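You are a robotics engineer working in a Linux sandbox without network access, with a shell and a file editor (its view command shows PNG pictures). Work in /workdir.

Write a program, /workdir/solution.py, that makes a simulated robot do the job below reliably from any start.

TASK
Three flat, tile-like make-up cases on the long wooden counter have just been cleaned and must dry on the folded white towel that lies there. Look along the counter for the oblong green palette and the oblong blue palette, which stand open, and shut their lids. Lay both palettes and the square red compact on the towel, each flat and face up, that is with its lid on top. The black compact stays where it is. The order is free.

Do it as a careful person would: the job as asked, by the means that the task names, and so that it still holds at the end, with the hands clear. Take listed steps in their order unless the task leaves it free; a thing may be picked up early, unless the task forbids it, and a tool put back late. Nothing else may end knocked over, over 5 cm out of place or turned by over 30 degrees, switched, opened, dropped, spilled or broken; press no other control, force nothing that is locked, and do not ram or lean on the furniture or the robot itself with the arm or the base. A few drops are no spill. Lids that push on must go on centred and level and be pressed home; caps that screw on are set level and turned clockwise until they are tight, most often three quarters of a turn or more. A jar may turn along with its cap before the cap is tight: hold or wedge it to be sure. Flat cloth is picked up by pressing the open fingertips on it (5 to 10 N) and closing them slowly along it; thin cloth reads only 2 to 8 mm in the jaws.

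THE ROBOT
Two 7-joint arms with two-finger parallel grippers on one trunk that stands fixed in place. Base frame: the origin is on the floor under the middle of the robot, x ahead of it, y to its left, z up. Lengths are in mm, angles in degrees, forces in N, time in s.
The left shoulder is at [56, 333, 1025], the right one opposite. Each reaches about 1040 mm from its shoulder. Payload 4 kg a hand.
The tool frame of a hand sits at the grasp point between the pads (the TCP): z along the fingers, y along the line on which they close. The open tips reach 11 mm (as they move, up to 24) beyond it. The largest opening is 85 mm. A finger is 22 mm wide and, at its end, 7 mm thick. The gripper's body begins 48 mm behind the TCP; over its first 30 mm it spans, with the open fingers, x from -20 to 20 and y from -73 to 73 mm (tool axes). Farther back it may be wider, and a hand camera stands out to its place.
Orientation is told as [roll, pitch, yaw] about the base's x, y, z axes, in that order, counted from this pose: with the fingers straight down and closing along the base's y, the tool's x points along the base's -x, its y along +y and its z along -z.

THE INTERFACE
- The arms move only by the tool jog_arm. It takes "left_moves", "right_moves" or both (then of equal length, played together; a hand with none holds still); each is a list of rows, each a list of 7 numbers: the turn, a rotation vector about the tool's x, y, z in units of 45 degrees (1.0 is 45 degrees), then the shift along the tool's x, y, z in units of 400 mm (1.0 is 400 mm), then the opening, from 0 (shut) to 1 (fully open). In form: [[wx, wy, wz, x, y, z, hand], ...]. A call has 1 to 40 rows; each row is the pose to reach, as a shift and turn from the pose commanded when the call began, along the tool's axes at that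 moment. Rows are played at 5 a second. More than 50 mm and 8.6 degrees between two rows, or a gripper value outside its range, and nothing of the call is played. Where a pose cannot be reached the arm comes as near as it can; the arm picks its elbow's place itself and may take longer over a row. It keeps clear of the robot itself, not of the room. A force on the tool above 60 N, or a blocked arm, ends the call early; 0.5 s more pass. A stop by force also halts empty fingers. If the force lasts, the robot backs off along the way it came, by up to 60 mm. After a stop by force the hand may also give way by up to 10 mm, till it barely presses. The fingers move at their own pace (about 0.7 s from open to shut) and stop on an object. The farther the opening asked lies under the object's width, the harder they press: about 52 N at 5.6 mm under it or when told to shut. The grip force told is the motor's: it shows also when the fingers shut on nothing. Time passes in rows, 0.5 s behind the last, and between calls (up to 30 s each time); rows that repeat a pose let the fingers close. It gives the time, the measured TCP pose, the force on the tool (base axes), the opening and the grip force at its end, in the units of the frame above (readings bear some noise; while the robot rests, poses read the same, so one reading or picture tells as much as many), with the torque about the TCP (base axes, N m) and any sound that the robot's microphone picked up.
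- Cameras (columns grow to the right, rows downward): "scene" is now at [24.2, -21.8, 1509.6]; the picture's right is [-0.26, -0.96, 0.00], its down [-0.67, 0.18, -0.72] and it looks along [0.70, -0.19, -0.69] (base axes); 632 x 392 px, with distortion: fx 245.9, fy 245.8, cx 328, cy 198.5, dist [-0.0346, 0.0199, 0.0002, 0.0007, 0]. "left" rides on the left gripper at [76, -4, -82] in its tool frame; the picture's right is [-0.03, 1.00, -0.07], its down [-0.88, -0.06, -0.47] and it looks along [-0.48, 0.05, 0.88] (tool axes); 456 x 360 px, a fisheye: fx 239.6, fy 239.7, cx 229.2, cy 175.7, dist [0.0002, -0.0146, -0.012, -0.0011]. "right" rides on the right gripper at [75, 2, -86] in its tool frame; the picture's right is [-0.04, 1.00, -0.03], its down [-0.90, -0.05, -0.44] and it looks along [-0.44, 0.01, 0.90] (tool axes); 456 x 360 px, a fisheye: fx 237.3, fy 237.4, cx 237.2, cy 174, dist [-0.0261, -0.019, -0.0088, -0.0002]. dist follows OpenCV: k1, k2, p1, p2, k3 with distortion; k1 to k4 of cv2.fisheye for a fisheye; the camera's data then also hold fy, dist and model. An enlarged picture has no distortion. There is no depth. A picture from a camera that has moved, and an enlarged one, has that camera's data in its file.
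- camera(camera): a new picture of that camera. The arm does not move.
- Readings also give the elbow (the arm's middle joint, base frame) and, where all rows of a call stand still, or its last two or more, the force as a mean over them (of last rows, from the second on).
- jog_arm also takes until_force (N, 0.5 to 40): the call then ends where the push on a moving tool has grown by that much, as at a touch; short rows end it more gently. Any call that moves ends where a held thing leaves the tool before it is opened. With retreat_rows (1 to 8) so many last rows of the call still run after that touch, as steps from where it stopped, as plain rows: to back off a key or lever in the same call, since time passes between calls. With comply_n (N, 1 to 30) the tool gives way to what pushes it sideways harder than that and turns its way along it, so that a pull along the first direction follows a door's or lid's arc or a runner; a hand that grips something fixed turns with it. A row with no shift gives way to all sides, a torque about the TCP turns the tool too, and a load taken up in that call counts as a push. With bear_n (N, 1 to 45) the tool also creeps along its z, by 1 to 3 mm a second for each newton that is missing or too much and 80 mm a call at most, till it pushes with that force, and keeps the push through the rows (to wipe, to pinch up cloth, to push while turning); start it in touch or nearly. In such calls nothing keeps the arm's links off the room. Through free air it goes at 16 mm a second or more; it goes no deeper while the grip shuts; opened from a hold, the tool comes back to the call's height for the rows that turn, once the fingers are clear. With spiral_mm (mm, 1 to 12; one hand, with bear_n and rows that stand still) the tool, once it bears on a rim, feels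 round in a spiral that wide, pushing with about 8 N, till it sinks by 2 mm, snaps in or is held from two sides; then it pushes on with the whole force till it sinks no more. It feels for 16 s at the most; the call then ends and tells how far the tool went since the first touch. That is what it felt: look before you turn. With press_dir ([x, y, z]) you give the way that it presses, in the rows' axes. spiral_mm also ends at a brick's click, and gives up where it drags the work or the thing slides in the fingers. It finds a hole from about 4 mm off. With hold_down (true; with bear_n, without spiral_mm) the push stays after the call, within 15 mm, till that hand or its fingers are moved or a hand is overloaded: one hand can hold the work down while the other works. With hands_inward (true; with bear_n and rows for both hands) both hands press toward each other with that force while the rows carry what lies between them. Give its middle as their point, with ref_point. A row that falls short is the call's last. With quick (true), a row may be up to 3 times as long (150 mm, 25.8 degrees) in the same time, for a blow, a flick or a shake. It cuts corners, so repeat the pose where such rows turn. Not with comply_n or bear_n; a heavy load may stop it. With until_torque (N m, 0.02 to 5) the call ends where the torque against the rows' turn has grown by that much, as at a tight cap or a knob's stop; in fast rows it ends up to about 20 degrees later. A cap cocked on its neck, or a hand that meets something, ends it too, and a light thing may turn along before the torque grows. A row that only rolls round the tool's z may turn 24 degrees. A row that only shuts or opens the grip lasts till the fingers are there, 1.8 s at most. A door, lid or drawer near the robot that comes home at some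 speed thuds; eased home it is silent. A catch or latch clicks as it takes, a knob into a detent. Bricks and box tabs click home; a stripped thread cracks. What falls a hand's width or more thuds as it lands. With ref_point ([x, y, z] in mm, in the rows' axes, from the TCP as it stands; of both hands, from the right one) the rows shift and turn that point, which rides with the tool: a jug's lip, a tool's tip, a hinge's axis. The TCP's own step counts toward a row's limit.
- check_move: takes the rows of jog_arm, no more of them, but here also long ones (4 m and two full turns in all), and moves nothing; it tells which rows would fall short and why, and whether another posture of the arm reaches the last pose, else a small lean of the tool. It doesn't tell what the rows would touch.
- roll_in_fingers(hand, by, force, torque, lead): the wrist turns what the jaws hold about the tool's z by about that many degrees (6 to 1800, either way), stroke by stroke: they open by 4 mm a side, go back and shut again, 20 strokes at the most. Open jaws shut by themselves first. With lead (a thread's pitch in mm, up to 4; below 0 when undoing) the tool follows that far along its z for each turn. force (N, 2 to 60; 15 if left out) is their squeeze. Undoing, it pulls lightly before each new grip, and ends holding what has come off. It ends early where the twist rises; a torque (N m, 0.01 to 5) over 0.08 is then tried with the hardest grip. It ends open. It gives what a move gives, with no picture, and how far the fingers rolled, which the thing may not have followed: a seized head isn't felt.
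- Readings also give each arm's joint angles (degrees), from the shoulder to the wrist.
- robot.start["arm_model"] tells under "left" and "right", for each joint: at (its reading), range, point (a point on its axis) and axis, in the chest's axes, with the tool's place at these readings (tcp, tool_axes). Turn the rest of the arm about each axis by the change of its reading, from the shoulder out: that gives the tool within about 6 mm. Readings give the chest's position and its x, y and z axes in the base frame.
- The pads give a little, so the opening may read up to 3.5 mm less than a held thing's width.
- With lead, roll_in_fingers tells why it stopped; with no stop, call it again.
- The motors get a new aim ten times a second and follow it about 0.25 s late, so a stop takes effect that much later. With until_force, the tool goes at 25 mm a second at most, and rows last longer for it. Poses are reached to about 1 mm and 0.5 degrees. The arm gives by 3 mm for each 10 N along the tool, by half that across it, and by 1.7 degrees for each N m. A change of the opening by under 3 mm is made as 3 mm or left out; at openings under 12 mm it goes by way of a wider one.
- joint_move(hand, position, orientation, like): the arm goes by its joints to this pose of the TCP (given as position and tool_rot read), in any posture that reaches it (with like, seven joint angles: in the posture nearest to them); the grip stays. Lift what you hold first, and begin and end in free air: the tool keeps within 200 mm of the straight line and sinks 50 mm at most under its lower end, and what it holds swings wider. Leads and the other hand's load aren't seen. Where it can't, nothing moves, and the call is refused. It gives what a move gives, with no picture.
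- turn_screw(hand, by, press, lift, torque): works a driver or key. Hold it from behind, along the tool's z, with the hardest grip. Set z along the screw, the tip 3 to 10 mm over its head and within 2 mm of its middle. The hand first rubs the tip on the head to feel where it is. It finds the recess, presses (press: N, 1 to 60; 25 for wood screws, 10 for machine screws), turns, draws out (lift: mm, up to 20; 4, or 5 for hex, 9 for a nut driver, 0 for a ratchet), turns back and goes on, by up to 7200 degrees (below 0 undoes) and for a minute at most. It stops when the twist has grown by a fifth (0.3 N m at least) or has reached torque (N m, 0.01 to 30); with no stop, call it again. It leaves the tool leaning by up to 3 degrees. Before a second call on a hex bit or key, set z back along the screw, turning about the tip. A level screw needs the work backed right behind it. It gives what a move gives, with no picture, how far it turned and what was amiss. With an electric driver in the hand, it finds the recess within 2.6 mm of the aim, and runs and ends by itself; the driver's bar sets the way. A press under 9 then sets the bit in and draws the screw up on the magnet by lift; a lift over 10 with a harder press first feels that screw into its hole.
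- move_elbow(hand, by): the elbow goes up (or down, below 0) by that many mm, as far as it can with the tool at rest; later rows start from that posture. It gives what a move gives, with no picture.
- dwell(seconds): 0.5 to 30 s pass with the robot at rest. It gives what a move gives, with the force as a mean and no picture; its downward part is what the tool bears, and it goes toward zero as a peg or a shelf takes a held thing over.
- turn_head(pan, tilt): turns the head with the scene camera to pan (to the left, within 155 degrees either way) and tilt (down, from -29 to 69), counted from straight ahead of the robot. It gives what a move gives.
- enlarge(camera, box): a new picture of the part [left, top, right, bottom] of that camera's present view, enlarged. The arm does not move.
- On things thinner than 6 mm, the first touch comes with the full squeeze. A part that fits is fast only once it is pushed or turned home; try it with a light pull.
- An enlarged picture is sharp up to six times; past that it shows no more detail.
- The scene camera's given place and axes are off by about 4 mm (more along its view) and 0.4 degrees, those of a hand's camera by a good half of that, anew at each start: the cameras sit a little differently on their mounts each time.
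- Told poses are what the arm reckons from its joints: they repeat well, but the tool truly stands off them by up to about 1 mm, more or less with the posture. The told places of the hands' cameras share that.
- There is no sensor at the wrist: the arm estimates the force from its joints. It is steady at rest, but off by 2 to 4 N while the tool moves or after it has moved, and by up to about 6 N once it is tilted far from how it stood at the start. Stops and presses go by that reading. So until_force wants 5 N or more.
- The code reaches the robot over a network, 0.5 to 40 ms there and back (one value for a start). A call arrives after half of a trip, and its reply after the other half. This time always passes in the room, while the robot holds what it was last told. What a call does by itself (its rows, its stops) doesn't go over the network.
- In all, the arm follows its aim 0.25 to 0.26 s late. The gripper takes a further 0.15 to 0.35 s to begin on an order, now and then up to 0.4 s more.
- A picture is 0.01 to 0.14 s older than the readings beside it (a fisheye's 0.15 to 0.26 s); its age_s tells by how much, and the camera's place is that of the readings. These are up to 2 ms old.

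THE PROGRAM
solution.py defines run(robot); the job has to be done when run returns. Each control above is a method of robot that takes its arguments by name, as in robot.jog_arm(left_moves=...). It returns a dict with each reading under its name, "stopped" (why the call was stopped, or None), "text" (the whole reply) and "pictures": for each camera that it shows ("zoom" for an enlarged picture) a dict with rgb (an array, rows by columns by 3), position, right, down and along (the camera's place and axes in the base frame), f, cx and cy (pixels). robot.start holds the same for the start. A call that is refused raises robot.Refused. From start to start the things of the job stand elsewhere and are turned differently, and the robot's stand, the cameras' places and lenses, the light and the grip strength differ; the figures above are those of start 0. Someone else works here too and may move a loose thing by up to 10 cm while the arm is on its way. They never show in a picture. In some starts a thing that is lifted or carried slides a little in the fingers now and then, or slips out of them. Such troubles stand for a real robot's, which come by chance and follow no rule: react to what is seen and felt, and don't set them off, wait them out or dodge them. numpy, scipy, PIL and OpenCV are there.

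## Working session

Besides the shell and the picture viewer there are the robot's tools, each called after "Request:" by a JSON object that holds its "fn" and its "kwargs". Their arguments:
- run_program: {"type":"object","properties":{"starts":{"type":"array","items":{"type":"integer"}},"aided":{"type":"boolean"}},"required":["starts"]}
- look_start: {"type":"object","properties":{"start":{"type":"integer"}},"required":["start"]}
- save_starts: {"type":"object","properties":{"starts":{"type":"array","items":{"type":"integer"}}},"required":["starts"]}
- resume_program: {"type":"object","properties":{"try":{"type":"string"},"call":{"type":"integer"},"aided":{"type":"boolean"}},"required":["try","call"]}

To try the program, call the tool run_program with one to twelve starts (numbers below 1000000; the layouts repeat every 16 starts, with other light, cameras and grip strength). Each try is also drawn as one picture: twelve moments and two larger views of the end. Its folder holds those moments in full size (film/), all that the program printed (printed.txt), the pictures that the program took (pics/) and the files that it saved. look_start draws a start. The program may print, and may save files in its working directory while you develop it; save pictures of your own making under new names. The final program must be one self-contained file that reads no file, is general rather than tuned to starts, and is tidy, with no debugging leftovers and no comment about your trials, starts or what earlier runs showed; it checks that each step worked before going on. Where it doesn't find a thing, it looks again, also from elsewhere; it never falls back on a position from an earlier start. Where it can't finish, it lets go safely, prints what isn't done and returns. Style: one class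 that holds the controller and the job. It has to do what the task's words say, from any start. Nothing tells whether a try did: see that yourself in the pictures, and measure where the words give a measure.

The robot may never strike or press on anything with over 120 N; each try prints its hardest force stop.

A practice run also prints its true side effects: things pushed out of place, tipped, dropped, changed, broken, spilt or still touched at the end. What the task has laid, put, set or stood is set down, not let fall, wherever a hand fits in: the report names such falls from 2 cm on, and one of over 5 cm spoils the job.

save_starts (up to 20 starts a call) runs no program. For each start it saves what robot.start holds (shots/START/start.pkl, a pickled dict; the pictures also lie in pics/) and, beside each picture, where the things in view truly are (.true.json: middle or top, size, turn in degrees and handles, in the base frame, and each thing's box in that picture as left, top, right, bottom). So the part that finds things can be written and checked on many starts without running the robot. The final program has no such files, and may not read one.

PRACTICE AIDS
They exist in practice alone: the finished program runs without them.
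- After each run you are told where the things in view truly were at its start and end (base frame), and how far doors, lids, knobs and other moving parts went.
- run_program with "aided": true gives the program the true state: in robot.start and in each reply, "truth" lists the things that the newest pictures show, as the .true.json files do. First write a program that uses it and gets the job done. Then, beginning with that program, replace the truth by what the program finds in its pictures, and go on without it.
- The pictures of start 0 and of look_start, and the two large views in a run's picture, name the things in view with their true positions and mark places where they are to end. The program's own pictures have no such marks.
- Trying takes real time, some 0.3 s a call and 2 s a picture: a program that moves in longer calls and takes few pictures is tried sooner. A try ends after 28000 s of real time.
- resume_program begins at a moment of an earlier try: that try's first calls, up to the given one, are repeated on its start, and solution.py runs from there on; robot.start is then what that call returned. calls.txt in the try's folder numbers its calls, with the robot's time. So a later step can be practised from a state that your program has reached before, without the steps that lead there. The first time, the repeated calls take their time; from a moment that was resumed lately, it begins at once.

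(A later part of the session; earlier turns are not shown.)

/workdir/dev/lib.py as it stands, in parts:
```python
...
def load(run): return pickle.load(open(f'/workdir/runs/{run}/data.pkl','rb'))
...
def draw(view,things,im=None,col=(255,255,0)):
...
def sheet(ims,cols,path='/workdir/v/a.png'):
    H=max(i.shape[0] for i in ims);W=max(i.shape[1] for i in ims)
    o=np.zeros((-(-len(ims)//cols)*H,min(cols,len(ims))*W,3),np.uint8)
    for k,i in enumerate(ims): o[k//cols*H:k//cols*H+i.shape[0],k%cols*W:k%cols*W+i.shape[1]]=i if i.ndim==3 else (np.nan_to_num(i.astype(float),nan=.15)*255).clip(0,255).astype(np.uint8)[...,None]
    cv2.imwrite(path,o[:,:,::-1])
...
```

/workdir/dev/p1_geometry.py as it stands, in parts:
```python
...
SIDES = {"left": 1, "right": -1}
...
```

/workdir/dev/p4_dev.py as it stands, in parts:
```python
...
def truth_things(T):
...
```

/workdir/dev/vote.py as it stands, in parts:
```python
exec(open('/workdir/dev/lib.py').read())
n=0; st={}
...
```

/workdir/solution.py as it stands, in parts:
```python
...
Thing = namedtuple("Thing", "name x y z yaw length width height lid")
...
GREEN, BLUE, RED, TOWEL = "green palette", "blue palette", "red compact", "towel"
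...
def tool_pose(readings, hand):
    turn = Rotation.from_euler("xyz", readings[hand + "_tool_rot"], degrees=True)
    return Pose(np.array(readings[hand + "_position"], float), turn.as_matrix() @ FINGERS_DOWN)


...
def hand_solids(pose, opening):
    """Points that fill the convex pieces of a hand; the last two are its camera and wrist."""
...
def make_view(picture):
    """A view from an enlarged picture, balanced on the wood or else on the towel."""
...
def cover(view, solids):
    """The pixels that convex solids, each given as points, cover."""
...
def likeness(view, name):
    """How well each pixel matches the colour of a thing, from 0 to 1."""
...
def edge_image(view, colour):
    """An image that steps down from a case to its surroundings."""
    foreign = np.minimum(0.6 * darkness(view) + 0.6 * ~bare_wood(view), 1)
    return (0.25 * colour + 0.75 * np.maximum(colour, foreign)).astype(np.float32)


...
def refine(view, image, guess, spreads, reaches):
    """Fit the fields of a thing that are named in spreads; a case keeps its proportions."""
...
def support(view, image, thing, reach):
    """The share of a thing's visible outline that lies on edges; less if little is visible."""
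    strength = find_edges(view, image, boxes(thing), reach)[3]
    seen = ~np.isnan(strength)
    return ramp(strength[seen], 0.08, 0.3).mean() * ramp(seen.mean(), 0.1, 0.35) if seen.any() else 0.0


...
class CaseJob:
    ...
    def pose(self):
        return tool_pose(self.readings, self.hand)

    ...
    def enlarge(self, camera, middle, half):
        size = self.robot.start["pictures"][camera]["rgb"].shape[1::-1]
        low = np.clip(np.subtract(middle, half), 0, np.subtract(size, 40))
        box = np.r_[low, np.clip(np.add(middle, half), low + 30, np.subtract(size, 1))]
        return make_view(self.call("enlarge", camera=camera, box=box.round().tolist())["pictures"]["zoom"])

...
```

```bash
cd /workdir; cmp solution.py dev/final_v1.py && echo same; awk '{printf "%s:%.1f%s ", $1, $2-p, ($4=="jog_arm"?"":substr($4,1,1)); p=$2}' runs/020_start779703/calls.txt | cut -c1000-; echo; awk 'NR>130&&NR<175{printf "%s:%.1f%s ", $1, $2-p, ($4=="jog_arm"?"":substr($4,1,1))} {p=$2}' runs/020_start584250/calls.txt; ls runs/020_start779703 runs/020_start779703/pics | head -20
```

```text
same
2.1 135:6.0 136:1.0t 137:0.0e 138:2.0 139:1.7 140:1.5 141:2.6 142:0.7 143:0.0e 144:5.9 145:0.7 146:2.7 147:0.7 148:0.0e 149:4.3 150:0.7 151:0.0e 152:1.0 153:2.8 154:1.4 155:0.7 156:2.1 157:8.0 158:1.0t 159:0.0e 160:1.8 161:1.7 162:1.5 163:4.4 164:0.7 165:0.0e 166:4.1 167:0.8 168:1.0t 169:0.0e 170:4.2 171:0.7 172:0.0e 173:3.0 174:0.7 175:0.0e 176:3.7 177:0.7 178:0.0e 179:4.4 180:0.7 

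131:1.7 132:1.3 133:3.3 134:0.8 135:0.0e 136:1.4 137:3.0 138:1.8 139:1.5 140:2.3 141:2.4 142:1.3 143:3.1 144:0.8 145:0.0e 146:5.4 147:0.7 148:0.1e 149:2.0 150:2.1 151:1.7 152:1.5 153:1.8 154:1.5 155:2.3 156:2.4 157:2.3 158:1.0 159:1.4 160:3.1 161:0.8 162:0.0e 163:7.2 164:0.7 165:0.1e 166:1.0 167:2.6 168:1.4 169:0.7 170:1.9 171:3.5 172:1.3 173:2.0 174:1.3 runs/020_start779703:
calls.txt
film
film.png
pics
printed.txt
solution.py

runs/020_start779703/pics:
000_left.json
000_left.png
000_right.json
000_right.png
000_scene.json
000_scene.png
007_zoom.json
007_zoom.png
010_zoom.json
010_zoom.png
013_zoom.json
```

```bash
cd /workdir && cat > dev/x_probe.py <<'EOF'

def run(robot):
    r=robot.start
    print(r.get('stopped'), r.get('heard'))
    for h in SIDES:
        if r[h+'_position'][0]>400:
            print(h, r[h+'_position'], r[h+'_tool_rot'], r[h+'_ft_force'], r[h+'_opening'])
            t=robot.enlarge(camera=h,box=[60,40,400,320]).get('truth')
            for o in t:
                if o['name'] in('powder compact','folded bath towel') or 'lid' in o['name']: print({k:v for k,v in o.items() if k in('name','centre','tilt','top_z','now','foot_top_z','up','axes')})
EOF
cat dev/p1_geometry.py dev/x_probe.py > solution.py
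```

```text
(no output)
```

Request:
{"fn": "resume_program", "kwargs": {"try": "020_start584250", "call": 158, "aided": true}}

```text
start 584250: the program ran to its end; ended at 272 s after 1 calls; force stops 1, the hardest at 60 N; side effects: palette lid is still touched; picture: runs/022_start584250/film.png
truly, at the start (base frame, mm): green eye shadow palette lid middle [696.0, 226.0, 875.0], turned to 113.8 degrees (shut 0.0, open 115.0); eye shadow palette middle [651.0, 233.0, 843.0], turned -99.0 degrees; folded bath towel middle [696.0, -198.0, 883.0]; blue eye shadow palette lid middle [630.0, 427.0, 877.0], turned to 104.4 degrees (shut 0.0, open 115.0); eye shadow palette middle [598.0, 452.0, 843.0], turned -128.0 degrees; powder compact middle [675.0, -487.0, 843.0], turned 144.0 degrees
truly, at the end (base frame, mm): green eye shadow palette lid middle [701.0, -172.0, 935.0], turned to -0.0 degrees (shut 0.0, open 115.0); eye shadow palette middle [701.0, -172.0, 928.0], turned -33.0 degrees; folded bath towel middle [696.0, -198.0, 883.0]; blue eye shadow palette lid middle [642.0, 476.0, 850.0], turned to -0.0 degrees (shut 0.0, open 115.0); eye shadow palette middle [642.0, 476.0, 843.0], turned -129.0 degrees; powder compact middle [675.0, -487.0, 843.0], turned 144.0 degrees; brush pot middle [864.0, 545.0, 882.0], turned 81.0 degrees; practice nail stand middle [859.0, 414.0, 853.0], turned 57.0 degrees; powder brush middle [866.0, 557.0, 918.0], turned 81.0 degrees; nail gel brush middle [878.0, 546.0, 907.0], turned 57.0 degrees; practice nail stand middle [864.0, 298.0, 853.0], turned 97.0 degrees; grooming counter second top drawer middle [843.0, 502.0, 638.0], slid to 0.0 (shut 0.0, open 480.0); nail gel pot middle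 [990.0, 501.0, 851.0], turned 107.0 degrees; hairbrush middle [832.0, 137.0, 855.0], turned 104.0 degrees; trinket tray middle [910.0, 765.0, 847.0], turned 91.0 degrees; ultrasonic cleaner start key middle [1015.0, 642.0, 899.0], slid to -0.0 (shut 0.0, open 3.0)
truly, parts that move: green eye shadow palette lid turns from 0 (shut) to 115 (open) degrees: 113.8 at the start, -0 to 113.8 on the way, -0 at the end; blue eye shadow palette lid turns from 0 (shut) to 115 (open) degrees: 104.4 at the start, -0 to 104.6 on the way, -0 at the end; red powder compact lid turns from 0 (shut) to 115 (open) degrees: -0 at the start, -0 to -0 on the way, -0 at the end; black powder compact lid turns from 0 (shut) to 115 (open) degrees: -0 at the start, -0 to -0 on the way, -0 at the end; straightener arm turns from 9 (shut) to 0 (open) degrees: 9 at the start, 9 to 9 on the way, 9 at the end; grooming counter second top drawer slides from 0 (shut) to 480 (open) mm: 0 at the start, 0 to 0 on the way, 0 at the end; ultrasonic cleaner start key slides from 0 (shut) to 3 (open) mm: -0 at the start, -0 to -0 on the way, -0 at the end; nail lamp short key slides from 0 (shut) to 3 (open) mm: -0 at the start, -0 to -0 on the way, -0 at the end
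stopped in row 3 (left hand): the force on the tool passed its limit at 60 N (the readings are from after the stop); the commanded pose is now the measured one click
left [623.8, 494.0, 876.5] [0.4, 0.3, -128.7] [-0.8, -0.2, 3.8] 0.0
{'name': 'green eye shadow palette lid', 'centre': [701.0, -172.0, 935.0], 'now': -0.0}
{'name': 'folded bath towel', 'centre': [696.0, -198.0, 883.0], 'top_z': 927.0}
{'name': 'blue eye shadow palette lid', 'centre': [642.0, 476.0, 850.0], 'now': -0.0}
{'name': 'powder compact', 'centre': [675.0, -487.0, 843.0], 'tilt': 0, 'foot_top_z': [839.0, 847.0]}
```

Request:
{"fn": "resume_program", "kwargs": {"try": "020_start779703", "call": 160, "aided": true}}

```text
start 779703: the program ran to its end; ended at 275 s after 1 calls; force stops 0; side effects: compact lid is still touched; picture: runs/023_start779703/film.png
truly, at the start (base frame, mm): green eye shadow palette lid middle [580.0, 116.0, 868.0], turned to 97.4 degrees (shut 0.0, open 115.0); eye shadow palette middle [547.0, 124.0, 836.0], turned -103.0 degrees; folded bath towel middle [688.0, -158.0, 876.0]; blue eye shadow palette lid middle [725.0, 459.0, 868.0], turned to 97.1 degrees (shut 0.0, open 115.0); eye shadow palette middle [699.0, 481.0, 836.0], turned -130.0 degrees; powder compact middle [624.0, -488.0, 837.0], turned -149.0 degrees
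truly, at the end (base frame, mm): green eye shadow palette lid middle [685.0, -159.0, 926.0], turned to -0.0 degrees (shut 0.0, open 115.0); eye shadow palette middle [685.0, -159.0, 919.0], turned -23.0 degrees; folded bath towel middle [688.0, -158.0, 874.0]; blue eye shadow palette lid middle [659.0, -39.0, 926.0], turned to -0.0 degrees (shut 0.0, open 115.0); eye shadow palette middle [659.0, -39.0, 920.0], turned -174.0 degrees; powder compact middle [652.0, -269.0, 908.0], turned 5.0 degrees; red powder compact lid middle [652.0, -269.0, 916.0], turned to -0.0 degrees (shut 0.0, open 115.0); practice hair swatch middle [920.0, -163.0, 834.0], its own corners [[1003.0, -174.0, 833.0], [1000.0, -145.0, 833.0], [838.0, -155.0, 833.0], [841.0, -184.0, 833.0]], 100% lying open; hair roller middle [903.0, -437.0, 864.0], turned 96.0 degrees; straightener arm middle [966.0, -239.0, 880.0], turned to 9.0 degrees (shut 9.0, open 0.0); black powder compact lid middle [739.0, -595.0, 845.0], turned to -0.0 degrees (shut 0.0, open 115.0); heat mat middle [983.0, -238.0, 834.0], turned 96.0 degrees; powder compact middle [739.0, -595.0, 837.0], turned -84.0 degrees; hair straightener middle [984.0, -247.0, 851.0], turned -84.0 degrees; grooming counter third top drawer middle [818.0, -61.0, 631.0], slid to 0.0 (shut 0.0, open 480.0); cleansing sponge middle [899.0, -588.0, 846.0]
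truly, parts that move: green eye shadow palette lid turns from 0 (shut) to 115 (open) degrees: 97.4 at the start, 0 to 97.4 on the way, -0 at the end; blue eye shadow palette lid turns from 0 (shut) to 115 (open) degrees: 97.1 at the start, -0 to 97.2 on the way, -0 at the end; red powder compact lid turns from 0 (shut) to 115 (open) degrees: -0 at the start, -0 to -0 on the way, -0 at the end; black powder compact lid turns from 0 (shut) to 115 (open) degrees: -0 at the start, -0 to -0 on the way, -0 at the end; straightener arm turns from 9 (shut) to 0 (open) degrees: 9 at the start, 9 to 9 on the way, 9 at the end; grooming counter second top drawer slides from 0 (shut) to 480 (open) mm: 0 at the start, 0 to 0 on the way, 0 at the end; grooming counter third top drawer slides from 0 (shut) to 480 (open) mm: 0 at the start, 0 to 0 on the way, 0 at the end; nail lamp tray slides from 0 (shut) to 110 (open) mm: 0 at the start, 0 to 0 on the way, 0 at the end
None None
right [651.9, -272.9, 935.7] [0.3, 22.0, -84.6] [-2.0, 0.7, 3.1] 70.5
{'name': 'green eye shadow palette lid', 'centre': [685.0, -159.0, 926.0], 'now': -0.0}
{'name': 'folded bath towel', 'centre': [688.0, -158.0, 874.0], 'top_z': 921.0}
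{'name': 'blue eye shadow palette lid', 'centre': [659.0, -39.0, 926.0], 'now': -0.0}
{'name': 'powder compact', 'centre': [652.0, -269.0, 908.0], 'tilt': 4, 'foot_top_z': [901.0, 915.0]}
{'name': 'red powder compact lid', 'centre': [652.0, -269.0, 916.0], 'now': -0.0}
{'name': 'black powder compact lid', 'centre': [739.0, -595.0, 845.0], 'now': -0.0}
{'name': 'powder compact', 'centre': [739.0, -595.0, 837.0], 'tilt': 0, 'foot_top_z': [832.0, 842.0]}
```

```bash
cd /workdir && cp dev/final_v1.py solution.py
```

```text
(no output)
```

```bash
cd /workdir && cat > dev/x_probe.py <<'EOF'

def run(robot):
    import pickle
    r=robot.enlarge(camera='right',box=[60,60,400,355])
    pickle.dump((dict(robot.start),r),open('held.pkl','wb'))
EOF
cat dev/p1_geometry.py dev/x_probe.py > solution.py
```

```text
(no output)
```

Request:
{"fn": "resume_program", "kwargs": {"try": "020_start779703", "call": 157, "aided": true}}

```text
start 779703: the program ran to its end; ended at 272 s after 1 calls; force stops 0; side effects: compact lid is still touched; picture: runs/024_start779703/film.png
truly, at the start (base frame, mm): green eye shadow palette lid middle [580.0, 116.0, 868.0], turned to 97.4 degrees (shut 0.0, open 115.0); eye shadow palette middle [547.0, 124.0, 836.0], turned -103.0 degrees; folded bath towel middle [688.0, -158.0, 876.0]; blue eye shadow palette lid middle [725.0, 459.0, 868.0], turned to 97.1 degrees (shut 0.0, open 115.0); eye shadow palette middle [699.0, 481.0, 836.0], turned -130.0 degrees; powder compact middle [624.0, -488.0, 837.0], turned -149.0 degrees
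truly, at the end (base frame, mm): green eye shadow palette lid middle [685.0, -157.0, 928.0], turned to -0.0 degrees (shut 0.0, open 115.0); eye shadow palette middle [685.0, -157.0, 921.0], turned -24.0 degrees; folded bath towel middle [688.0, -158.0, 875.0]; blue eye shadow palette lid middle [659.0, -39.0, 926.0], turned to -0.0 degrees (shut 0.0, open 115.0); eye shadow palette middle [659.0, -39.0, 919.0], turned -174.0 degrees; powder compact middle [650.0, -270.0, 926.0], turned 6.0 degrees; red powder compact lid middle [650.0, -270.0, 934.0], turned to 0.0 degrees (shut 0.0, open 115.0); hair roller middle [903.0, -437.0, 864.0], turned 96.0 degrees; practice hair swatch middle [920.0, -163.0, 834.0], its own corners [[1003.0, -174.0, 833.0], [1000.0, -145.0, 833.0], [838.0, -155.0, 833.0], [841.0, -184.0, 833.0]], 100% lying open; straightener arm middle [966.0, -239.0, 880.0], turned to 9.0 degrees (shut 9.0, open 0.0); black powder compact lid middle [739.0, -595.0, 845.0], turned to -0.0 degrees (shut 0.0, open 115.0); powder compact middle [739.0, -595.0, 837.0], turned -84.0 degrees; heat mat middle [983.0, -238.0, 834.0], turned 96.0 degrees; hair straightener middle [984.0, -247.0, 851.0], turned -84.0 degrees; cleansing sponge middle [899.0, -588.0, 846.0]; hair dryer middle [1022.0, -30.0, 870.0], turned -84.0 degrees
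truly, parts that move: green eye shadow palette lid turns from 0 (shut) to 115 (open) degrees: 97.4 at the start, 0 to 97.4 on the way, -0 at the end; blue eye shadow palette lid turns from 0 (shut) to 115 (open) degrees: 97.1 at the start, -0 to 97.2 on the way, -0 at the end; red powder compact lid turns from 0 (shut) to 115 (open) degrees: -0 at the start, -0 to -0 on the way, 0 at the end; black powder compact lid turns from 0 (shut) to 115 (open) degrees: -0 at the start, -0 to -0 on the way, -0 at the end; straightener arm turns from 9 (shut) to 0 (open) degrees: 9 at the start, 9 to 9 on the way, 9 at the end; grooming counter second top drawer slides from 0 (shut) to 480 (open) mm: 0 at the start, 0 to 0 on the way, 0 at the end; grooming counter third top drawer slides from 0 (shut) to 480 (open) mm: 0 at the start, 0 to 0 on the way, 0 at the end; nail lamp tray slides from 0 (shut) to 110 (open) mm: 0 at the start, 0 to 0 on the way, 0 at the end
```

```bash
cd /workdir && cp dev/final_v1.py solution.py && cat > /tmp/h.py <<'EOF'
exec(open('/workdir/dev/lib.py').read())
st,r=pickle.load(open(sorted(glob.glob('/workdir/runs/02*_start779703/held.pkl'))[-1],'rb'))
m=load('021_start779703')['mount']['right']; pose=tool_pose(st,'right'); gap=st['right_opening']
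v=make_view(r['pictures']['zoom']); v=v._replace(origin=v.origin+pose.axes@m)
v=v._replace(hidden=ndimage.maximum_filter(cover(v,hand_solids(pose,gap)[:-2]),int(v.f/30)|1))
t=truth_things(r['truth'])[RED]; print(t,[o for o in r['truth'] if o['name']=='powder compact'][0]); print(pose.position)
c=Thing(RED,651.5,-268,915+18,6,70.7,70.7,9.3,0)
im=edge_image(v,likeness(v,RED))
s=refine(v,im,c,{'x':6,'y':6,'z':6},(10,6,3,2)); print(s,support(v,im,s,1.5))
sheet([draw(v,[c]),draw(v,[s])],2)
EOF
python3 /tmp/h.py
```

```text
Thing(name='red compact', x=650.0, y=-270.0, z=919.0, yaw=6.0, length=70.0, width=70.0, height=9.0, lid=0.0) {'name': 'powder compact', 'centre': [650.0, -270.0, 926.0], 'size': [70.0, 70.0, 9.0], 'yaw': 6.0, 'tilt': 4, 'foot_top_z': [919.0, 933.0]}
[ 650.6 -273.5  953.9]
Thing(name='red compact', x=np.float64(650.3184316281777), y=np.float64(-270.7842968895658), z=np.float64(918.8296340522777), yaw=6, length=70.7, width=70.7, height=9.3, lid=0) 0.9579488039016724
```

View /workdir/v/a.png

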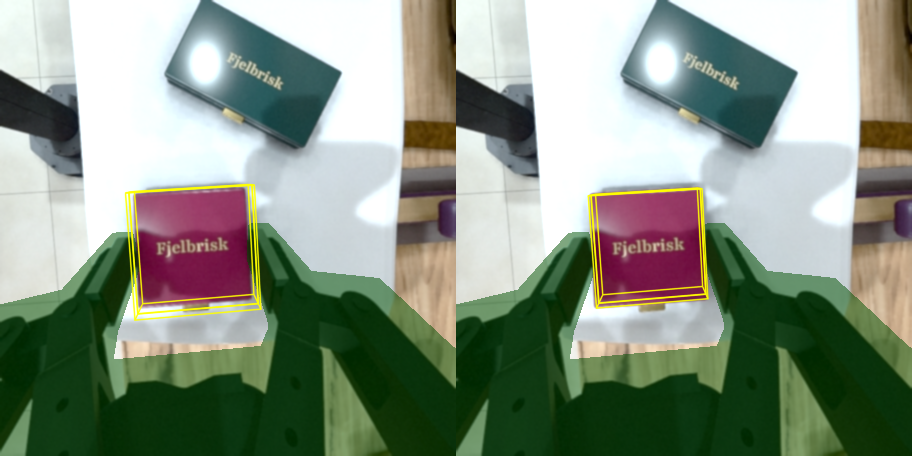

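```bash
cd /workdir && cat dev/build.sh && wc -l dev/p*.py && cat dev/p3_job.py
```

```text
#!/bin/bash
cd /workdir
if [ "$1" = final ]; then cat dev/p1_geometry.py dev/p2_vision.py dev/p3_job.py > solution.py; else cat dev/p1_geometry.py dev/p2_vision.py dev/p3_job.py dev/p4_dev.py > solution.py; fi
python3 -c "import solution" && wc -l solution.py
  341 dev/p1_geometry.py
  394 dev/p2_vision.py
  766 dev/p3_job.py
  101 dev/p4_dev.py
   76 dev/probe_base.py
 1678 total


# ------------------------------------------------------ controller and job

class CaseJob:
    """Drives the robot through the job. A step that fails raises RuntimeError and is tried anew."""

    def __init__(self, robot):
        self.robot = robot
        self.readings = dict(robot.start)
        self.arms = {hand: arm_of(robot.start, hand) for hand in SIDES}
        self.openings = dict.fromkeys(SIDES, FULL_OPENING)
        self.mount_errors = {}
        self.hand = None        # the hand at work; the other one is parked
        self.picked_at = {}     # where a hand took up the case that it holds
        self.clicked = False

        self.level = None       # height of the counter
        self.edge = None        # its front edge
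        self.towel = None
        self.cases = {}
        self.latched = {RED}
        self.unsettled = set()  # cases that were lifted, but not set down
        self.misses = dict.fromkeys(CASES, 0)   # failed grips where a case now lies
        self.done = set()
        self.doubted = None     # the case that a close look last failed to confirm
        self.overview = []      # views of the whole counter from the head
        self.first_views = []   # views of parts of it from the hands
        self.unmapped = []      # views that the map of other things doesn't hold yet
        self.voxels = self.seen_free = self.seen_blocked = self.room = None

    # ---- moving

    @property
    def arm(self):
        return self.arms[self.hand]

    @property
    def pose(self):
        return tool_pose(self.readings, self.hand)

    @property
    def gap(self):
        """The measured opening of the hand at work."""
        return self.readings[self.hand + "_opening"]

    def call(self, control, **arguments):
        reply = getattr(self.robot, control)(**arguments)
        self.readings.update(reply)
        self.clicked |= "click" in str(reply.get("heard"))
        return reply

    def jog(self, poses, step=45.0, rest=0, **guard):
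        """Move through some poses by step mm a row and rest for some rows; says why it stopped early."""
        origin = self.pose
        path = [pose for start, end in zip([origin] + poses, poses)
                for pose in between(self.arm, start, end, step)]
        path += path[-1:] * rest
        for first in range(0, len(path), 40):
            position, axes = self.pose
            rows = [np.r_[Rotation.from_matrix(axes.T @ pose.axes).as_rotvec() / np.radians(45),
                          (pose.position - position) @ axes / 400,
                          self.openings[self.hand] / FULL_OPENING].tolist() for pose in path[first:first + 40]]
            stopped = self.call("jog_arm", **{self.hand + "_moves": rows}, **guard)["stopped"]
            if stopped:
                return stopped
        return None

    def move(self, poses, step=45.0, rest=0, **guard):
        """Like jog, but the hand has to arrive."""
        stopped = self.jog(poses, step, rest, **guard)
        if stopped or np.linalg.norm(self.pose.position - poses[-1].position) > 10:
            raise RuntimeError(f"the hand did not arrive ({stopped or 'out of reach'})")

    def feel(self, goal, force=6.0, step=4.0):
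        """Move gently toward a pose; says whether something firm was in the way."""
        for _ in range(5):
            if not self.jog([goal], step, until_force=force):
                return False
            touch = self.pose.position
            if not self.jog([goal], 1.5, until_force=force):
                return False
            if np.linalg.norm(self.pose.position - touch) < 2.5:
                break
        return True

    def grip(self, opening):
        self.openings[self.hand] = float(np.clip(opening, 0, FULL_OPENING))
        self.jog([self.pose], rest=3)

    def holds_case(self):
        return self.openings[self.hand] == 0 and self.gap > 45

    def release(self):
        self.picked_at.pop(self.hand, None)
        self.grip(self.gap + 14)
        if self.readings[self.hand + "_finger_force"] > 8:
            self.grip(FULL_OPENING)

    def travel(self, goal):
        """Bring the empty hand to a pose, high above everything on the counter."""
        def aloft(pose):
            return within_reach(self.arm, raised(pose, max(self.level + HOVER_HEIGHT - pose.position[2], 0)))

        angles = self.readings[self.hand + "_joint angles"]
        if angles[5] < 0 or max(abs(angles[2]), abs(angles[4])) > 110:
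            self.jog([aloft(self.pose)])
            self.unwind(self.hand)
        way = between(self.arm, aloft(self.pose), aloft(goal), 40)
        self.move([aloft(self.pose)] + [within_reach(self.arm, pose) for pose in way] + [goal])
        self.move([goal])

    def unwind(self, hand):
        """Park a hand by its joints, in the elbow-up posture that the plans rely on."""
        self.call("joint_move", hand=hand, position=self.parking_place(hand).tolist(),
                  orientation=[0, 0, 180], like=[-55, 5, 0, 90, 0, 85, 55])

    def park(self):
        """Take the hand at work back beside the robot, out of the head camera's view."""
        if self.hand:
            self.travel(Pose(self.parking_place(self.hand), hand_axes(0)))
            self.hand = None

    def parking_place(self, hand):
        return self.arms[hand].shoulder + [220, 310 * SIDES[hand], 95]

    def work_at(self, place):
        """Set the nearer hand to work."""
        border = np.clip(self.towel.y, -100, 100) - 100 * SIDES.get(self.hand, 0) * (inset(self.towel, place) > 0)
        hand = "left" if place[1] > border else "right"
        if hand != self.hand:
            self.park()
            self.hand = hand

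    def let_go(self):
        """Put back what the hand holds, if anything, and draw the hand away."""
        if self.hand is None:
            return
        if self.openings[self.hand] == 0 and self.gap > 1:
            self.grip(0)
            if self.holds_case() and self.hand in self.picked_at:
                self.travel(raised(self.picked_at.pop(self.hand), 20))
            if self.holds_case():
                self.feel(raised(self.pose, self.ground(self.pose.position) - tip_height(self.pose, self.gap)))
            self.release()
        if self.pose.position[2] < self.level + HOVER_HEIGHT - STAND_OFF:
            self.jog([within_reach(self.arm, backed_off(self.pose, STAND_OFF))], step=15)

    # ---- looking

    def enlarge(self, camera, middle, half):
        size = self.robot.start["pictures"][camera]["rgb"].shape[1::-1]
        low = np.clip(np.subtract(middle, half), 0, np.subtract(size, 40))
        box = np.r_[low, np.clip(np.add(middle, half), low + 30, np.subtract(size, 1))]
        return make_view(self.call("enlarge", camera=camera, box=box.round().tolist())["pictures"]["zoom"])

    def head_view(self, place, radius):
        """Turn the head to a place and take a picture of its surroundings."""
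        lens = self.robot.start["pictures"]["scene"]
        sight = place - lens["position"]
        self.call("turn_head", pan=float(bearing(sight)), tilt=float(min(acos(unit(sight)[2]) - 90, 69)))
        half = lens["f"] * radius / np.linalg.norm(sight)
        view = self.enlarge("scene", [lens["cx"], lens["cy"]], [1.6 * half, half])
        solids = []
        for hand, arm in self.arms.items():
            tool = tool_pose(self.readings, hand)
            joints = [arm.shoulder, self.readings[hand + "_elbow"], backed_off(tool, arm.hand).position,
                      tool.position]
            solids += [(np.linspace(start, end, 8)[:, None] + 62 * CORNERS).reshape(-1, 3)
                       for start, end in zip(joints, joints[1:])]
        return view._replace(hidden=cover(view, solids))

    def hand_picture(self, place, radius):
        lens, at_start = self.robot.start["pictures"][self.hand], tool_pose(self.robot.start, self.hand)
        in_tool = (place - self.pose.position) @ self.pose.axes
        sight = (at_start.position + at_start.axes @ in_tool - lens["position"]) @ camera_axes(lens)
        middle = [lens["cx"], lens["cy"]] + lens["f"] * np.arccos(unit(sight)[2]) * unit(sight[:2])
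        return self.enlarge(self.hand, middle, lens["f"] * np.arctan2(radius, np.linalg.norm(sight)))

    def hand_view(self, place, radius):
        """A picture of the surroundings of a place, from the camera of the hand at work."""
        view = self.hand_picture(place, radius)
        view = view._replace(origin=view.origin + self.pose.axes @ self.mount_errors[self.hand])
        fingers = cover(view, hand_solids(self.pose, self.gap)[:-2])
        return view._replace(hidden=ndimage.maximum_filter(fingers, int(view.f / 30) | 1))

    def measure_counter(self):
        """Find each hand camera's true place and, with them, the counter's height and front edge."""
        self.level = self.arms["left"].shoulder[2] + 70 - HOVER_HEIGHT
        levels, edge_points = [], []
        for hand, ahead in (("left", 460), ("right", 460), ("left", 400), ("left", 500)):
            if levels and len(self.mount_errors) == len(SIDES):
                break
            self.park()
            self.hand = hand
            near, far = (Pose(self.arm.shoulder + [x, 60 * SIDES[hand], 70], hand_axes(0, 32))
                         for x in (ahead, ahead + 100))
            fingers, views = [], []
            for pose in (near, far):
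                self.travel(pose)
                fingers.append(self.hand_picture(self.pose.position, 65))
            self.mount_errors[hand] = mount_error(fingers, self.pose, self.gap)
            for pose in (far, near):
                self.travel(pose)
                views.append(self.hand_view(far.position + [80, 0, -250], 220))
            level, match = plane_height(*views, far.position[2] - np.arange(110.0, 400))
            self.travel(far._replace(axes=hand_axes(0)))
            points, clearness = front_edge(self.hand_view(far.position - 250 * UP, 220), level)
            if match > 0.3 and clearness > 0.2:
                levels.append(level)
                edge_points += points
                self.first_views += views
        if not levels:
            raise RuntimeError("the counter was not found")
        self.level, self.edge = np.mean(levels), np.polyfit(*np.transpose(edge_points)[::-1], 1)[::-1]

    def beyond_edge(self, points):
        return points[..., 0] - self.edge[0] - self.edge[1] * points[..., 1]

    def on_counter(self, y):
        """The middle of the counter's working strip."""
        return np.array([self.edge[0] + self.edge[1] * y + 170, y, self.level])

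    def places_in(self, view, z):
        """For each pixel the place at height z that it shows, NaN outside the working strip."""
        places = on_plane(view, pixel_grid(view), z)
        places[(np.abs(self.beyond_edge(places) - 190) > 230) | (np.abs(places[..., 1]) > 1000)] = np.nan
        return places

    def ground(self, points):
        """The height on which a case would lie at some places."""
        return self.level + (self.towel.height - 2) * (inset(self.towel, points) > 0)

    def survey(self):
        """Look along the whole counter with the head camera, and find the towel."""
        self.park()
        self.overview = [self.head_view(self.on_counter(y), 200) for y in (-220, 220, 660, -660)]
        rough = self.towel or rough_thing(TOWEL, self.on_counter(0))
        spots = [spot for view in self.overview
                 for spot in colour_spots(view, TOWEL, self.places_in(view, self.level + rough.height / 2), 1)]
        spots += [self.on_counter(y) for y in range(-600, 601, 200)]
        if not any(self.find_towel(rough._replace(x=x, y=y)) for x, y, _ in spots) and not self.towel:
            raise RuntimeError("the towel was not found")

    def find_towel(self, rough):
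        """Measure the towel with the head camera; says whether it is near a rough place."""
        for _ in range(2):
            view = self.head_view(foot(rough) + rough.height / 2 * UP, 250)
            rating, towel = fit_towel(view, rough, measure=self.towel is None)
            if apart(towel, rough) < 80:
                break
            rough = rough._replace(x=towel.x, y=towel.y, yaw=towel.yaw)
        if rating > 0.5:
            self.towel = towel
        return rating > 0.5

    def sightings(self, name, views):
        """Rough poses in which some views may show a case, the most credible first."""
        def rough(case):
            return rough_thing(name, foot(case))._replace(yaw=case.yaw, lid=case.lid)

        doubtful = []
        for view in views:
            low, high = (self.places_in(view, self.level + z + 15) for z in (0, self.towel.height))
            places = np.where(inset(self.towel, high)[..., None] > 0, high, low)
            for spot in colour_spots(view, name, places, 5):
                rating, case = fit_case(view, rough_thing(name, [*spot[:2], self.ground(spot)]))
                if rating > 0.72:
                    yield rough(case)
                elif rating > 0.2:
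                    doubtful.append((rating, case))
        for _ in range(3):
            if doubtful:
                case = max(doubtful)[1]
                doubtful = [fit for fit in doubtful if apart(fit[1], case) > 70]
                yield rough(case)

    def hover(self, place, aside=(0, 0)):
        self.work_at(place)
        self.openings[self.hand] = FULL_OPENING
        self.travel(hover_pose(self.arm, place + [*aside, 0], self.level))

    def places_to_look(self, name, last):
        """Rough poses of a case: as it was last seen, then from ever wider searches."""
        if last:
            yield last
            yield from self.sightings(name, [self.hand_view(foot(last), 300)])
        else:
            yield from self.sightings(name, self.overview + self.first_views)
        self.survey()
        yield from self.sightings(name, self.overview)
        for y in range(750, -751, -300):
            self.hover(self.on_counter(y))
            yield from self.sightings(name, [self.hand_view(self.on_counter(y), 280)])

    def inspect(self, expected):
        """Measure a case from above its expected pose, and from aside if in doubt: (rating, case, view)."""
        def agreement(look):
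            rating, seen, source = look
            return rating + sum(check_case(other, seen)[0] for *_, other in looks if other is not source)

        case, looks = expected, []
        for aside, hopeless, convincing in (((0, 0), 0.15, 0.93), ((-60, -100), 0.3, 0.88),
                                            ((-60, 100), 0.45, 0.8), ((-100, 0), 0, 0)):
< truncated lines 316-476 >
...         points = box_points(boxes(spot)[0], SURFACE)
            margin = inset(towel, points).min()
            gap = min((-inset(other, points).max() for other in others), default=np.inf)
            yield 4 * crowding(margin, 45) + 4 * crowding(gap, 40) + 1e4 * (min(margin, gap) < 10)
            pose = raised(hold(spot), 35)
            yield strain(self.arms[hand], pose)
            yield self.crowding_at(hand_solids(pose, grasp_opening(case)), [TOWEL, case.name])

        towel, side = self.towel, SIDES[hand]
        others = [other for other in self.cases.values() if other.name != case.name]
        more_to_bring = any(side * (other.y - towel.y) > 0 and not self.lies_on_towel(other) for other in others)
        options = []
        for along, across in product(np.linspace(-0.36, 0.36, 19), np.linspace(-0.3, 0.3, 11)):
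            x, y, z = foot(towel) + about_z(towel.yaw % 180) @ [side * along * towel.length, across * towel.width,
                                                                towel.height - 2]
            detour = min(np.hypot((along - lane) * towel.length, across * towel.width) / 2 + 20 * spare
                         for lane, spare in ((0, not more_to_bring), (0.28, more_to_bring)))
            options += [(detour + abs(wrap(turn, 180)) / 3, case._replace(x=x, y=y, z=z, yaw=towel.yaw + 90 + turn))
                        for turn in range(0, 360, 30)]
        return cheapest(options, costs)

    # ---- handling

    def set_level(self, level):
        self.level = level
        self.towel = self.towel._replace(z=level)

    def touch_counter(self):
        """Take the counter's exact height by a gentle touch on a bare place."""
        places = [self.on_counter(y) - [x, 0, 0] for x, y in product((30, 70, 110), range(-600, 601, 30))]
        poses = [Pose(place + tip_reach(0) * UP, hand_axes(0)) for place in places]
        cost, pose = cheapest([(np.linalg.norm(pose.position - self.pose.position) / 50, pose) for pose in poses],
                              lambda pose: [strain(self.arm, pose), self.crowding_at(hand_solids(pose, 0), [], 60)])
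        if cost < 60:
            self.openings[self.hand] = 0
            self.travel(raised(pose, 70))
            if self.feel(raised(pose, -20)) and tip_height(self.pose, 0) < self.level + 12:
                self.set_level(tip_height(self.pose, 0))

    def swing_lid(self, case, hold, start, end):
        """Pinch the open lid and swing it half way down, sliding the case to where it has room."""
        self.openings[self.hand] = PINCH_OPENING
        self.travel(backed_off(hold(start), STAND_OFF))
        start = straightened(self.confirm(case), case.lid - start.lid)
        end = start._replace(x=end.x, y=end.y, yaw=end.yaw, lid=end.lid)
        self.move([backed_off(hold(start), PINCH_DEPTH + 16)])
        if self.feel(hold(start)):
            raise RuntimeError("the fingers met something on their way to the lid")
        self.grip(0)
        if not 1.5 < self.gap < 2 * LID_THICKNESS:
            raise RuntimeError("the fingers missed the lid")
        count = int(max(apart(start, end) / 8, abs(start.yaw - end.yaw) / 3, abs(start.lid - end.lid) / 3)) + 1
        self.cases[case.name] = end
        self.move([hold(stage) for stage in stages(start, end, count)])
        self.let_go()
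        return end

    def touch_lid(self, case, pose):
        """Lower the shut fingers onto a lid that is down; returns the height at which they meet it."""
        touched = self.feel(raised(pose, -14), force=7, step=3)
        rise = self.pose.position[2] - pose.position[2]
        if not touched or not -8 < rise < 12:
            raise RuntimeError("the fingers did not come to rest on the lid")
        return rise

    def press(self, forces):
        """Press down ever harder until a catch clicks."""
        for force in forces:
            if not self.clicked:
                self.jog([self.pose], rest=8, bear_n=force, press_dir=(-UP @ self.pose.axes).tolist())
        self.jog([raised(self.pose, 50)], step=15)

    def push_lid(self, case):
        """Push a half open lid down along its arc."""
        hold = self.plan_push(case)[1]
        self.openings[self.hand] = 0
        self.travel(raised(hold(case._replace(lid=case.lid + 25)), 40))
        case = self.confirm(case)
        arc = [hold(case._replace(lid=lid)) for lid in np.linspace(case.lid + 25, 12, int(case.lid / 5) + 2)]
        self.clicked = False
        self.move(arc[:1], step=12)
        self.jog(arc, until_force=20)
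        case = self.cases[case.name] = case._replace(lid=0)
        self.touch_lid(case, hold(case))
        self.press([15, 28])
        if self.clicked:
            self.latched.add(case.name)

    def latch_lid(self, case):
        """Feel whether a lid that looks shut stands proud at one edge, and press it home there."""
        hold = self.plan_push(case)[1]
        self.openings[self.hand] = 0
        self.travel(raised(hold(case), 70))
        case = self.confirm(case)
        self.clicked = False
        back, front = (hold(case, inward=inward) for inward in (case.width - 2 * FINGER_THICKNESS, 0))
        rises = []
        for pose in (back, front, back):
            self.move([raised(self.pose, 10), raised(pose, 14)], step=15)
            rises.append(self.touch_lid(case, pose))
            if len(rises) == 2 and rises[1] > rises[0] - 1.2:
                break
        proud = abs(rises[1] - rises[0])
        self.press([15, 30, 38, 45] if proud > 1 else [15])
        if self.clicked or proud < 1.8:
            self.latched.add(case.name)

    def drag(self, case, hold, end):
        """Slide a shut case under two fingertips to where it can be picked up."""
        self.openings[self.hand] = PINCH_OPENING
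        self.travel(backed_off(hold(case), STAND_OFF))
        case = self.confirm(case)
        self.move([raised(hold(case), 10)], step=15)
        if not self.feel(raised(hold(case), -9), step=2):
            raise RuntimeError("the fingers missed it")
        press = self.pose.position[2] - hold(case).position[2] - 6
        self.cases[case.name], self.misses[case.name] = end, 0
        self.move([raised(hold(stage), press) for stage in (case, *stages(case, end, 8))], step=8)
        self.let_go()

    def pick_up(self, case, hold):
        """Take a shut case by its sides; returns it and the hand's pose for any place of it."""
        opening = self.openings[self.hand] = grasp_opening(case)
        self.travel(backed_off(hold(case), STAND_OFF))
        case = self.confirm(case)._replace(length=case.length, width=case.width)
        # The fingertips swing out as they close, so they start that much above the ground.
        swing = tip_reach(case.width - 3) - tip_reach(opening)
        above = backed_off(hold(case), swing)
        lift = tip_height(above, opening) - case.z
        self.move([raised(above, 22 - lift)], step=15)
        on_wood = case.z == self.level
        touched = self.feel(raised(above, -lift - (18 if on_wood else 3)), step=3)
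        ground = tip_height(self.pose, opening) - case.z if touched else -2
        if ground > 7:
            raise RuntimeError("the fingers came down on something")
        if touched and on_wood:
            self.set_level(self.level + ground)
        self.move([raised(above, ground + 1.5)])
        self.grip(0)
        if not case.width - 7 < self.gap < case.width + TAB_LENGTH + 5:
            raise RuntimeError("the fingers missed it")
        # A case right beside the towel is drawn away from it, so that it doesn't catch in the folds.
        nearness = 20 + inset(self.towel, box_points(boxes(case)[0])).max()
        if on_wood and nearness > 0:
            aside = min(1.5 * nearness, 35) * unit(foot(case) - foot(self.towel)) + 6 * UP
            self.move([Pose(self.pose.position + aside, self.pose.axes)], step=15)
            case = shifted(case, aside)
        self.picked_at[self.hand] = self.pose
        return case, lambda spot: raised(backed_off(hold(spot), swing), 1.5)

    def carry(self, case, hold, spot):
        """Carry a held case over the towel, as low as the way allows, and turn it there for its spot."""
        def way(height):
            start, end = (hold(other._replace(z=spot.z + height)) for other in (case, spot))
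            sweep = bearing(end.position - self.arm.shoulder) - bearing(start.position - self.arm.shoulder)
            over = Pose(end.position, about_z(sweep) @ start.axes)
            poses = [start] + between(self.arm, start, over, 44) + between(self.arm, over, end, 44)
            return [within_reach(self.arm, pose) for pose in poses]

        def costs(height):
            for pose in way(height)[::2]:
                points = np.vstack([*hand_solids(pose, self.gap), pose.position + SURFACE * [70, 70, 22]])
                yield self.crowding_at(points, [TOWEL, case.name])

        across = way(cheapest([(height, height) for height in range(30, 130, 30)], costs)[1])
        try:
            self.move(between(self.arm, self.pose, across[0], 22) + across[1:] + [raised(hold(spot), 18)])
        finally:
            self.cases[case.name] = case._replace(x=self.pose.position[0], y=self.pose.position[1])

    def pass_over(self, case, hold, offset):
        """Turn a held case over by passing it to the other hand, which takes it from the other side."""
        def on_end(pose):
            turn = about_x(-90 * SIDES[self.hand]) @ about_z(90 * SIDES[self.hand] - heading)
            return Pose(meeting + turn @ (pose.position - middle), turn @ pose.axes)

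        giver, taker = self.hand, OTHER_HAND[self.hand]
        other_hold = partial(at_other_end, hold, offset)
        heading = bearing(hold(case).axes[:, 0])
        middle = foot(case) + (case.height + LID_THICKNESS) / 2 * UP
        meeting = np.array([self.arm.shoulder[0] + 540, 0, self.level + 300])
        self.move([within_reach(self.arm, raised(self.pose, 150)), on_end(hold(case))], step=22)
        self.hand = taker
        try:
            self.openings[taker] = FULL_OPENING
            self.travel(backed_off(on_end(other_hold(case)), STAND_OFF))
            if not self.feel(on_end(other_hold(case)), force=9):
                self.grip(0)
        finally:
            keeper, self.hand = (taker, giver) if self.holds_case() else (giver, taker)
            self.release()
            self.jog([backed_off(self.pose, 80)], step=15)
            self.park()
            self.hand = keeper
        return shifted(case, meeting - middle, -heading), other_hold if keeper == taker else hold

    def lay_on_towel(self, case, grasp, face_down):
        self.misses[case.name] += 1
        case, hold = self.pick_up(case, grasp)
        self.misses[case.name] = 0
        self.unsettled.add(case.name)
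        if face_down:
            case, hold = self.pass_over(case, hold, grasp.keywords["offset"])
        for _ in range(3):
            towel, spot = self.towel, self.plan_spot(case, hold, self.hand)[1]
            self.carry(case, hold, spot)
            case = self.cases[case.name] = spot
            self.find_towel(towel)
            if apart(towel, self.towel) < 12 and abs(wrap(towel.yaw - self.towel.yaw, 180)) < 5:
                self.towel = towel
                break
        self.jog([raised(hold(spot), -2)], step=4, until_force=8)
        if not self.holds_case():
            raise RuntimeError("it slipped out of the fingers")
        if self.pose.position[2] < hold(spot).position[2] + 10:
            self.unsettled.discard(case.name)
        self.release()
        self.move([backed_off(self.pose, STAND_OFF)], step=12)

    # ---- the job

    def lies_on_towel(self, case):
        return inset(self.towel, box_points(boxes(case)[0])).min() > 8

    def next_step(self, case, face_down):
        """The step that a case needs now, and its cost."""
        self.map_clutter()
        if case.lid > 70:
            cost, plan = self.plan_swing(case)
            return cost, lambda: self.push_lid(self.swing_lid(case, *plan))
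        if case.name not in self.latched:
            return self.plan_push(case)[0], partial(self.push_lid if case.lid else self.latch_lid, case)
        cost, grasp = self.plan_grasp(case, "pass" if face_down else "lay")
        cost += 45 * self.misses[case.name]
        if cost > 80 and case.z == self.level:
            drag_cost, (hold, _, end) = self.plan_drag(case)
            if drag_cost + 40 < cost:
                return drag_cost + 40, partial(self.drag, case, hold, end)
        return cost, partial(self.lay_on_towel, case, grasp, face_down)

    def advance(self, name, tolerance):
        """Look at a case and take its next step, unless that costs more than tolerance; says if it did."""
        self.done.discard(name)
        case, view = self.find(name)
        face_down = self.lies_face_down(case, view)
        if case.lid:
            self.latched.discard(name)
        elif face_down or case.z > self.level:
            self.latched.add(name)      # a catch can only be tried face up on the hard counter
        settled = name not in self.unsettled or self.misses[name] > 1
        if name in self.latched and self.lies_on_towel(case) and settled and not face_down:
            self.done.add(name)
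            return False
        cost, step = self.next_step(case, face_down)
        if cost < tolerance:
            step()
        return cost < tolerance

    def attempt(self, name, step):
        """Take a step for a case; says whether it did anything or has to be tried again."""
        try:
            return bool(step(name))
        except (RuntimeError, self.robot.Refused) as setback:
            print(f"{name}: {setback}")
            self.let_go()
            return name in self.cases

    def work(self):
        for hand in SIDES:
            self.unwind(hand)
        self.measure_counter()
        self.survey()
        for name in reversed(CASES):
            self.attempt(name, self.find)
        self.map_clutter()
        self.touch_counter()
        # A case that is hemmed in waits for a later round, when its neighbours are gone.
        for tolerance in (120, 250, 500, 500, 500):
            busy = False
            for name in CASES:
                for _ in range(7):
                    if not self.attempt(name, partial(self.advance, tolerance=tolerance)):
                        break
                    busy = True
            if not busy and len(self.done) == len(CASES):
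                return
            self.park()
            self.find_towel(self.towel)

    def run(self):
        for step in (self.work, self.let_go, self.park):
            try:
                step()
            except (RuntimeError, self.robot.Refused) as setback:
                print(f"Stopped: {setback}")
        for name in CASES:
            if name not in self.done:
                print(f"Not done: the {name} does not lie shut on the towel.")


def run(robot):
    CaseJob(robot).run()
```

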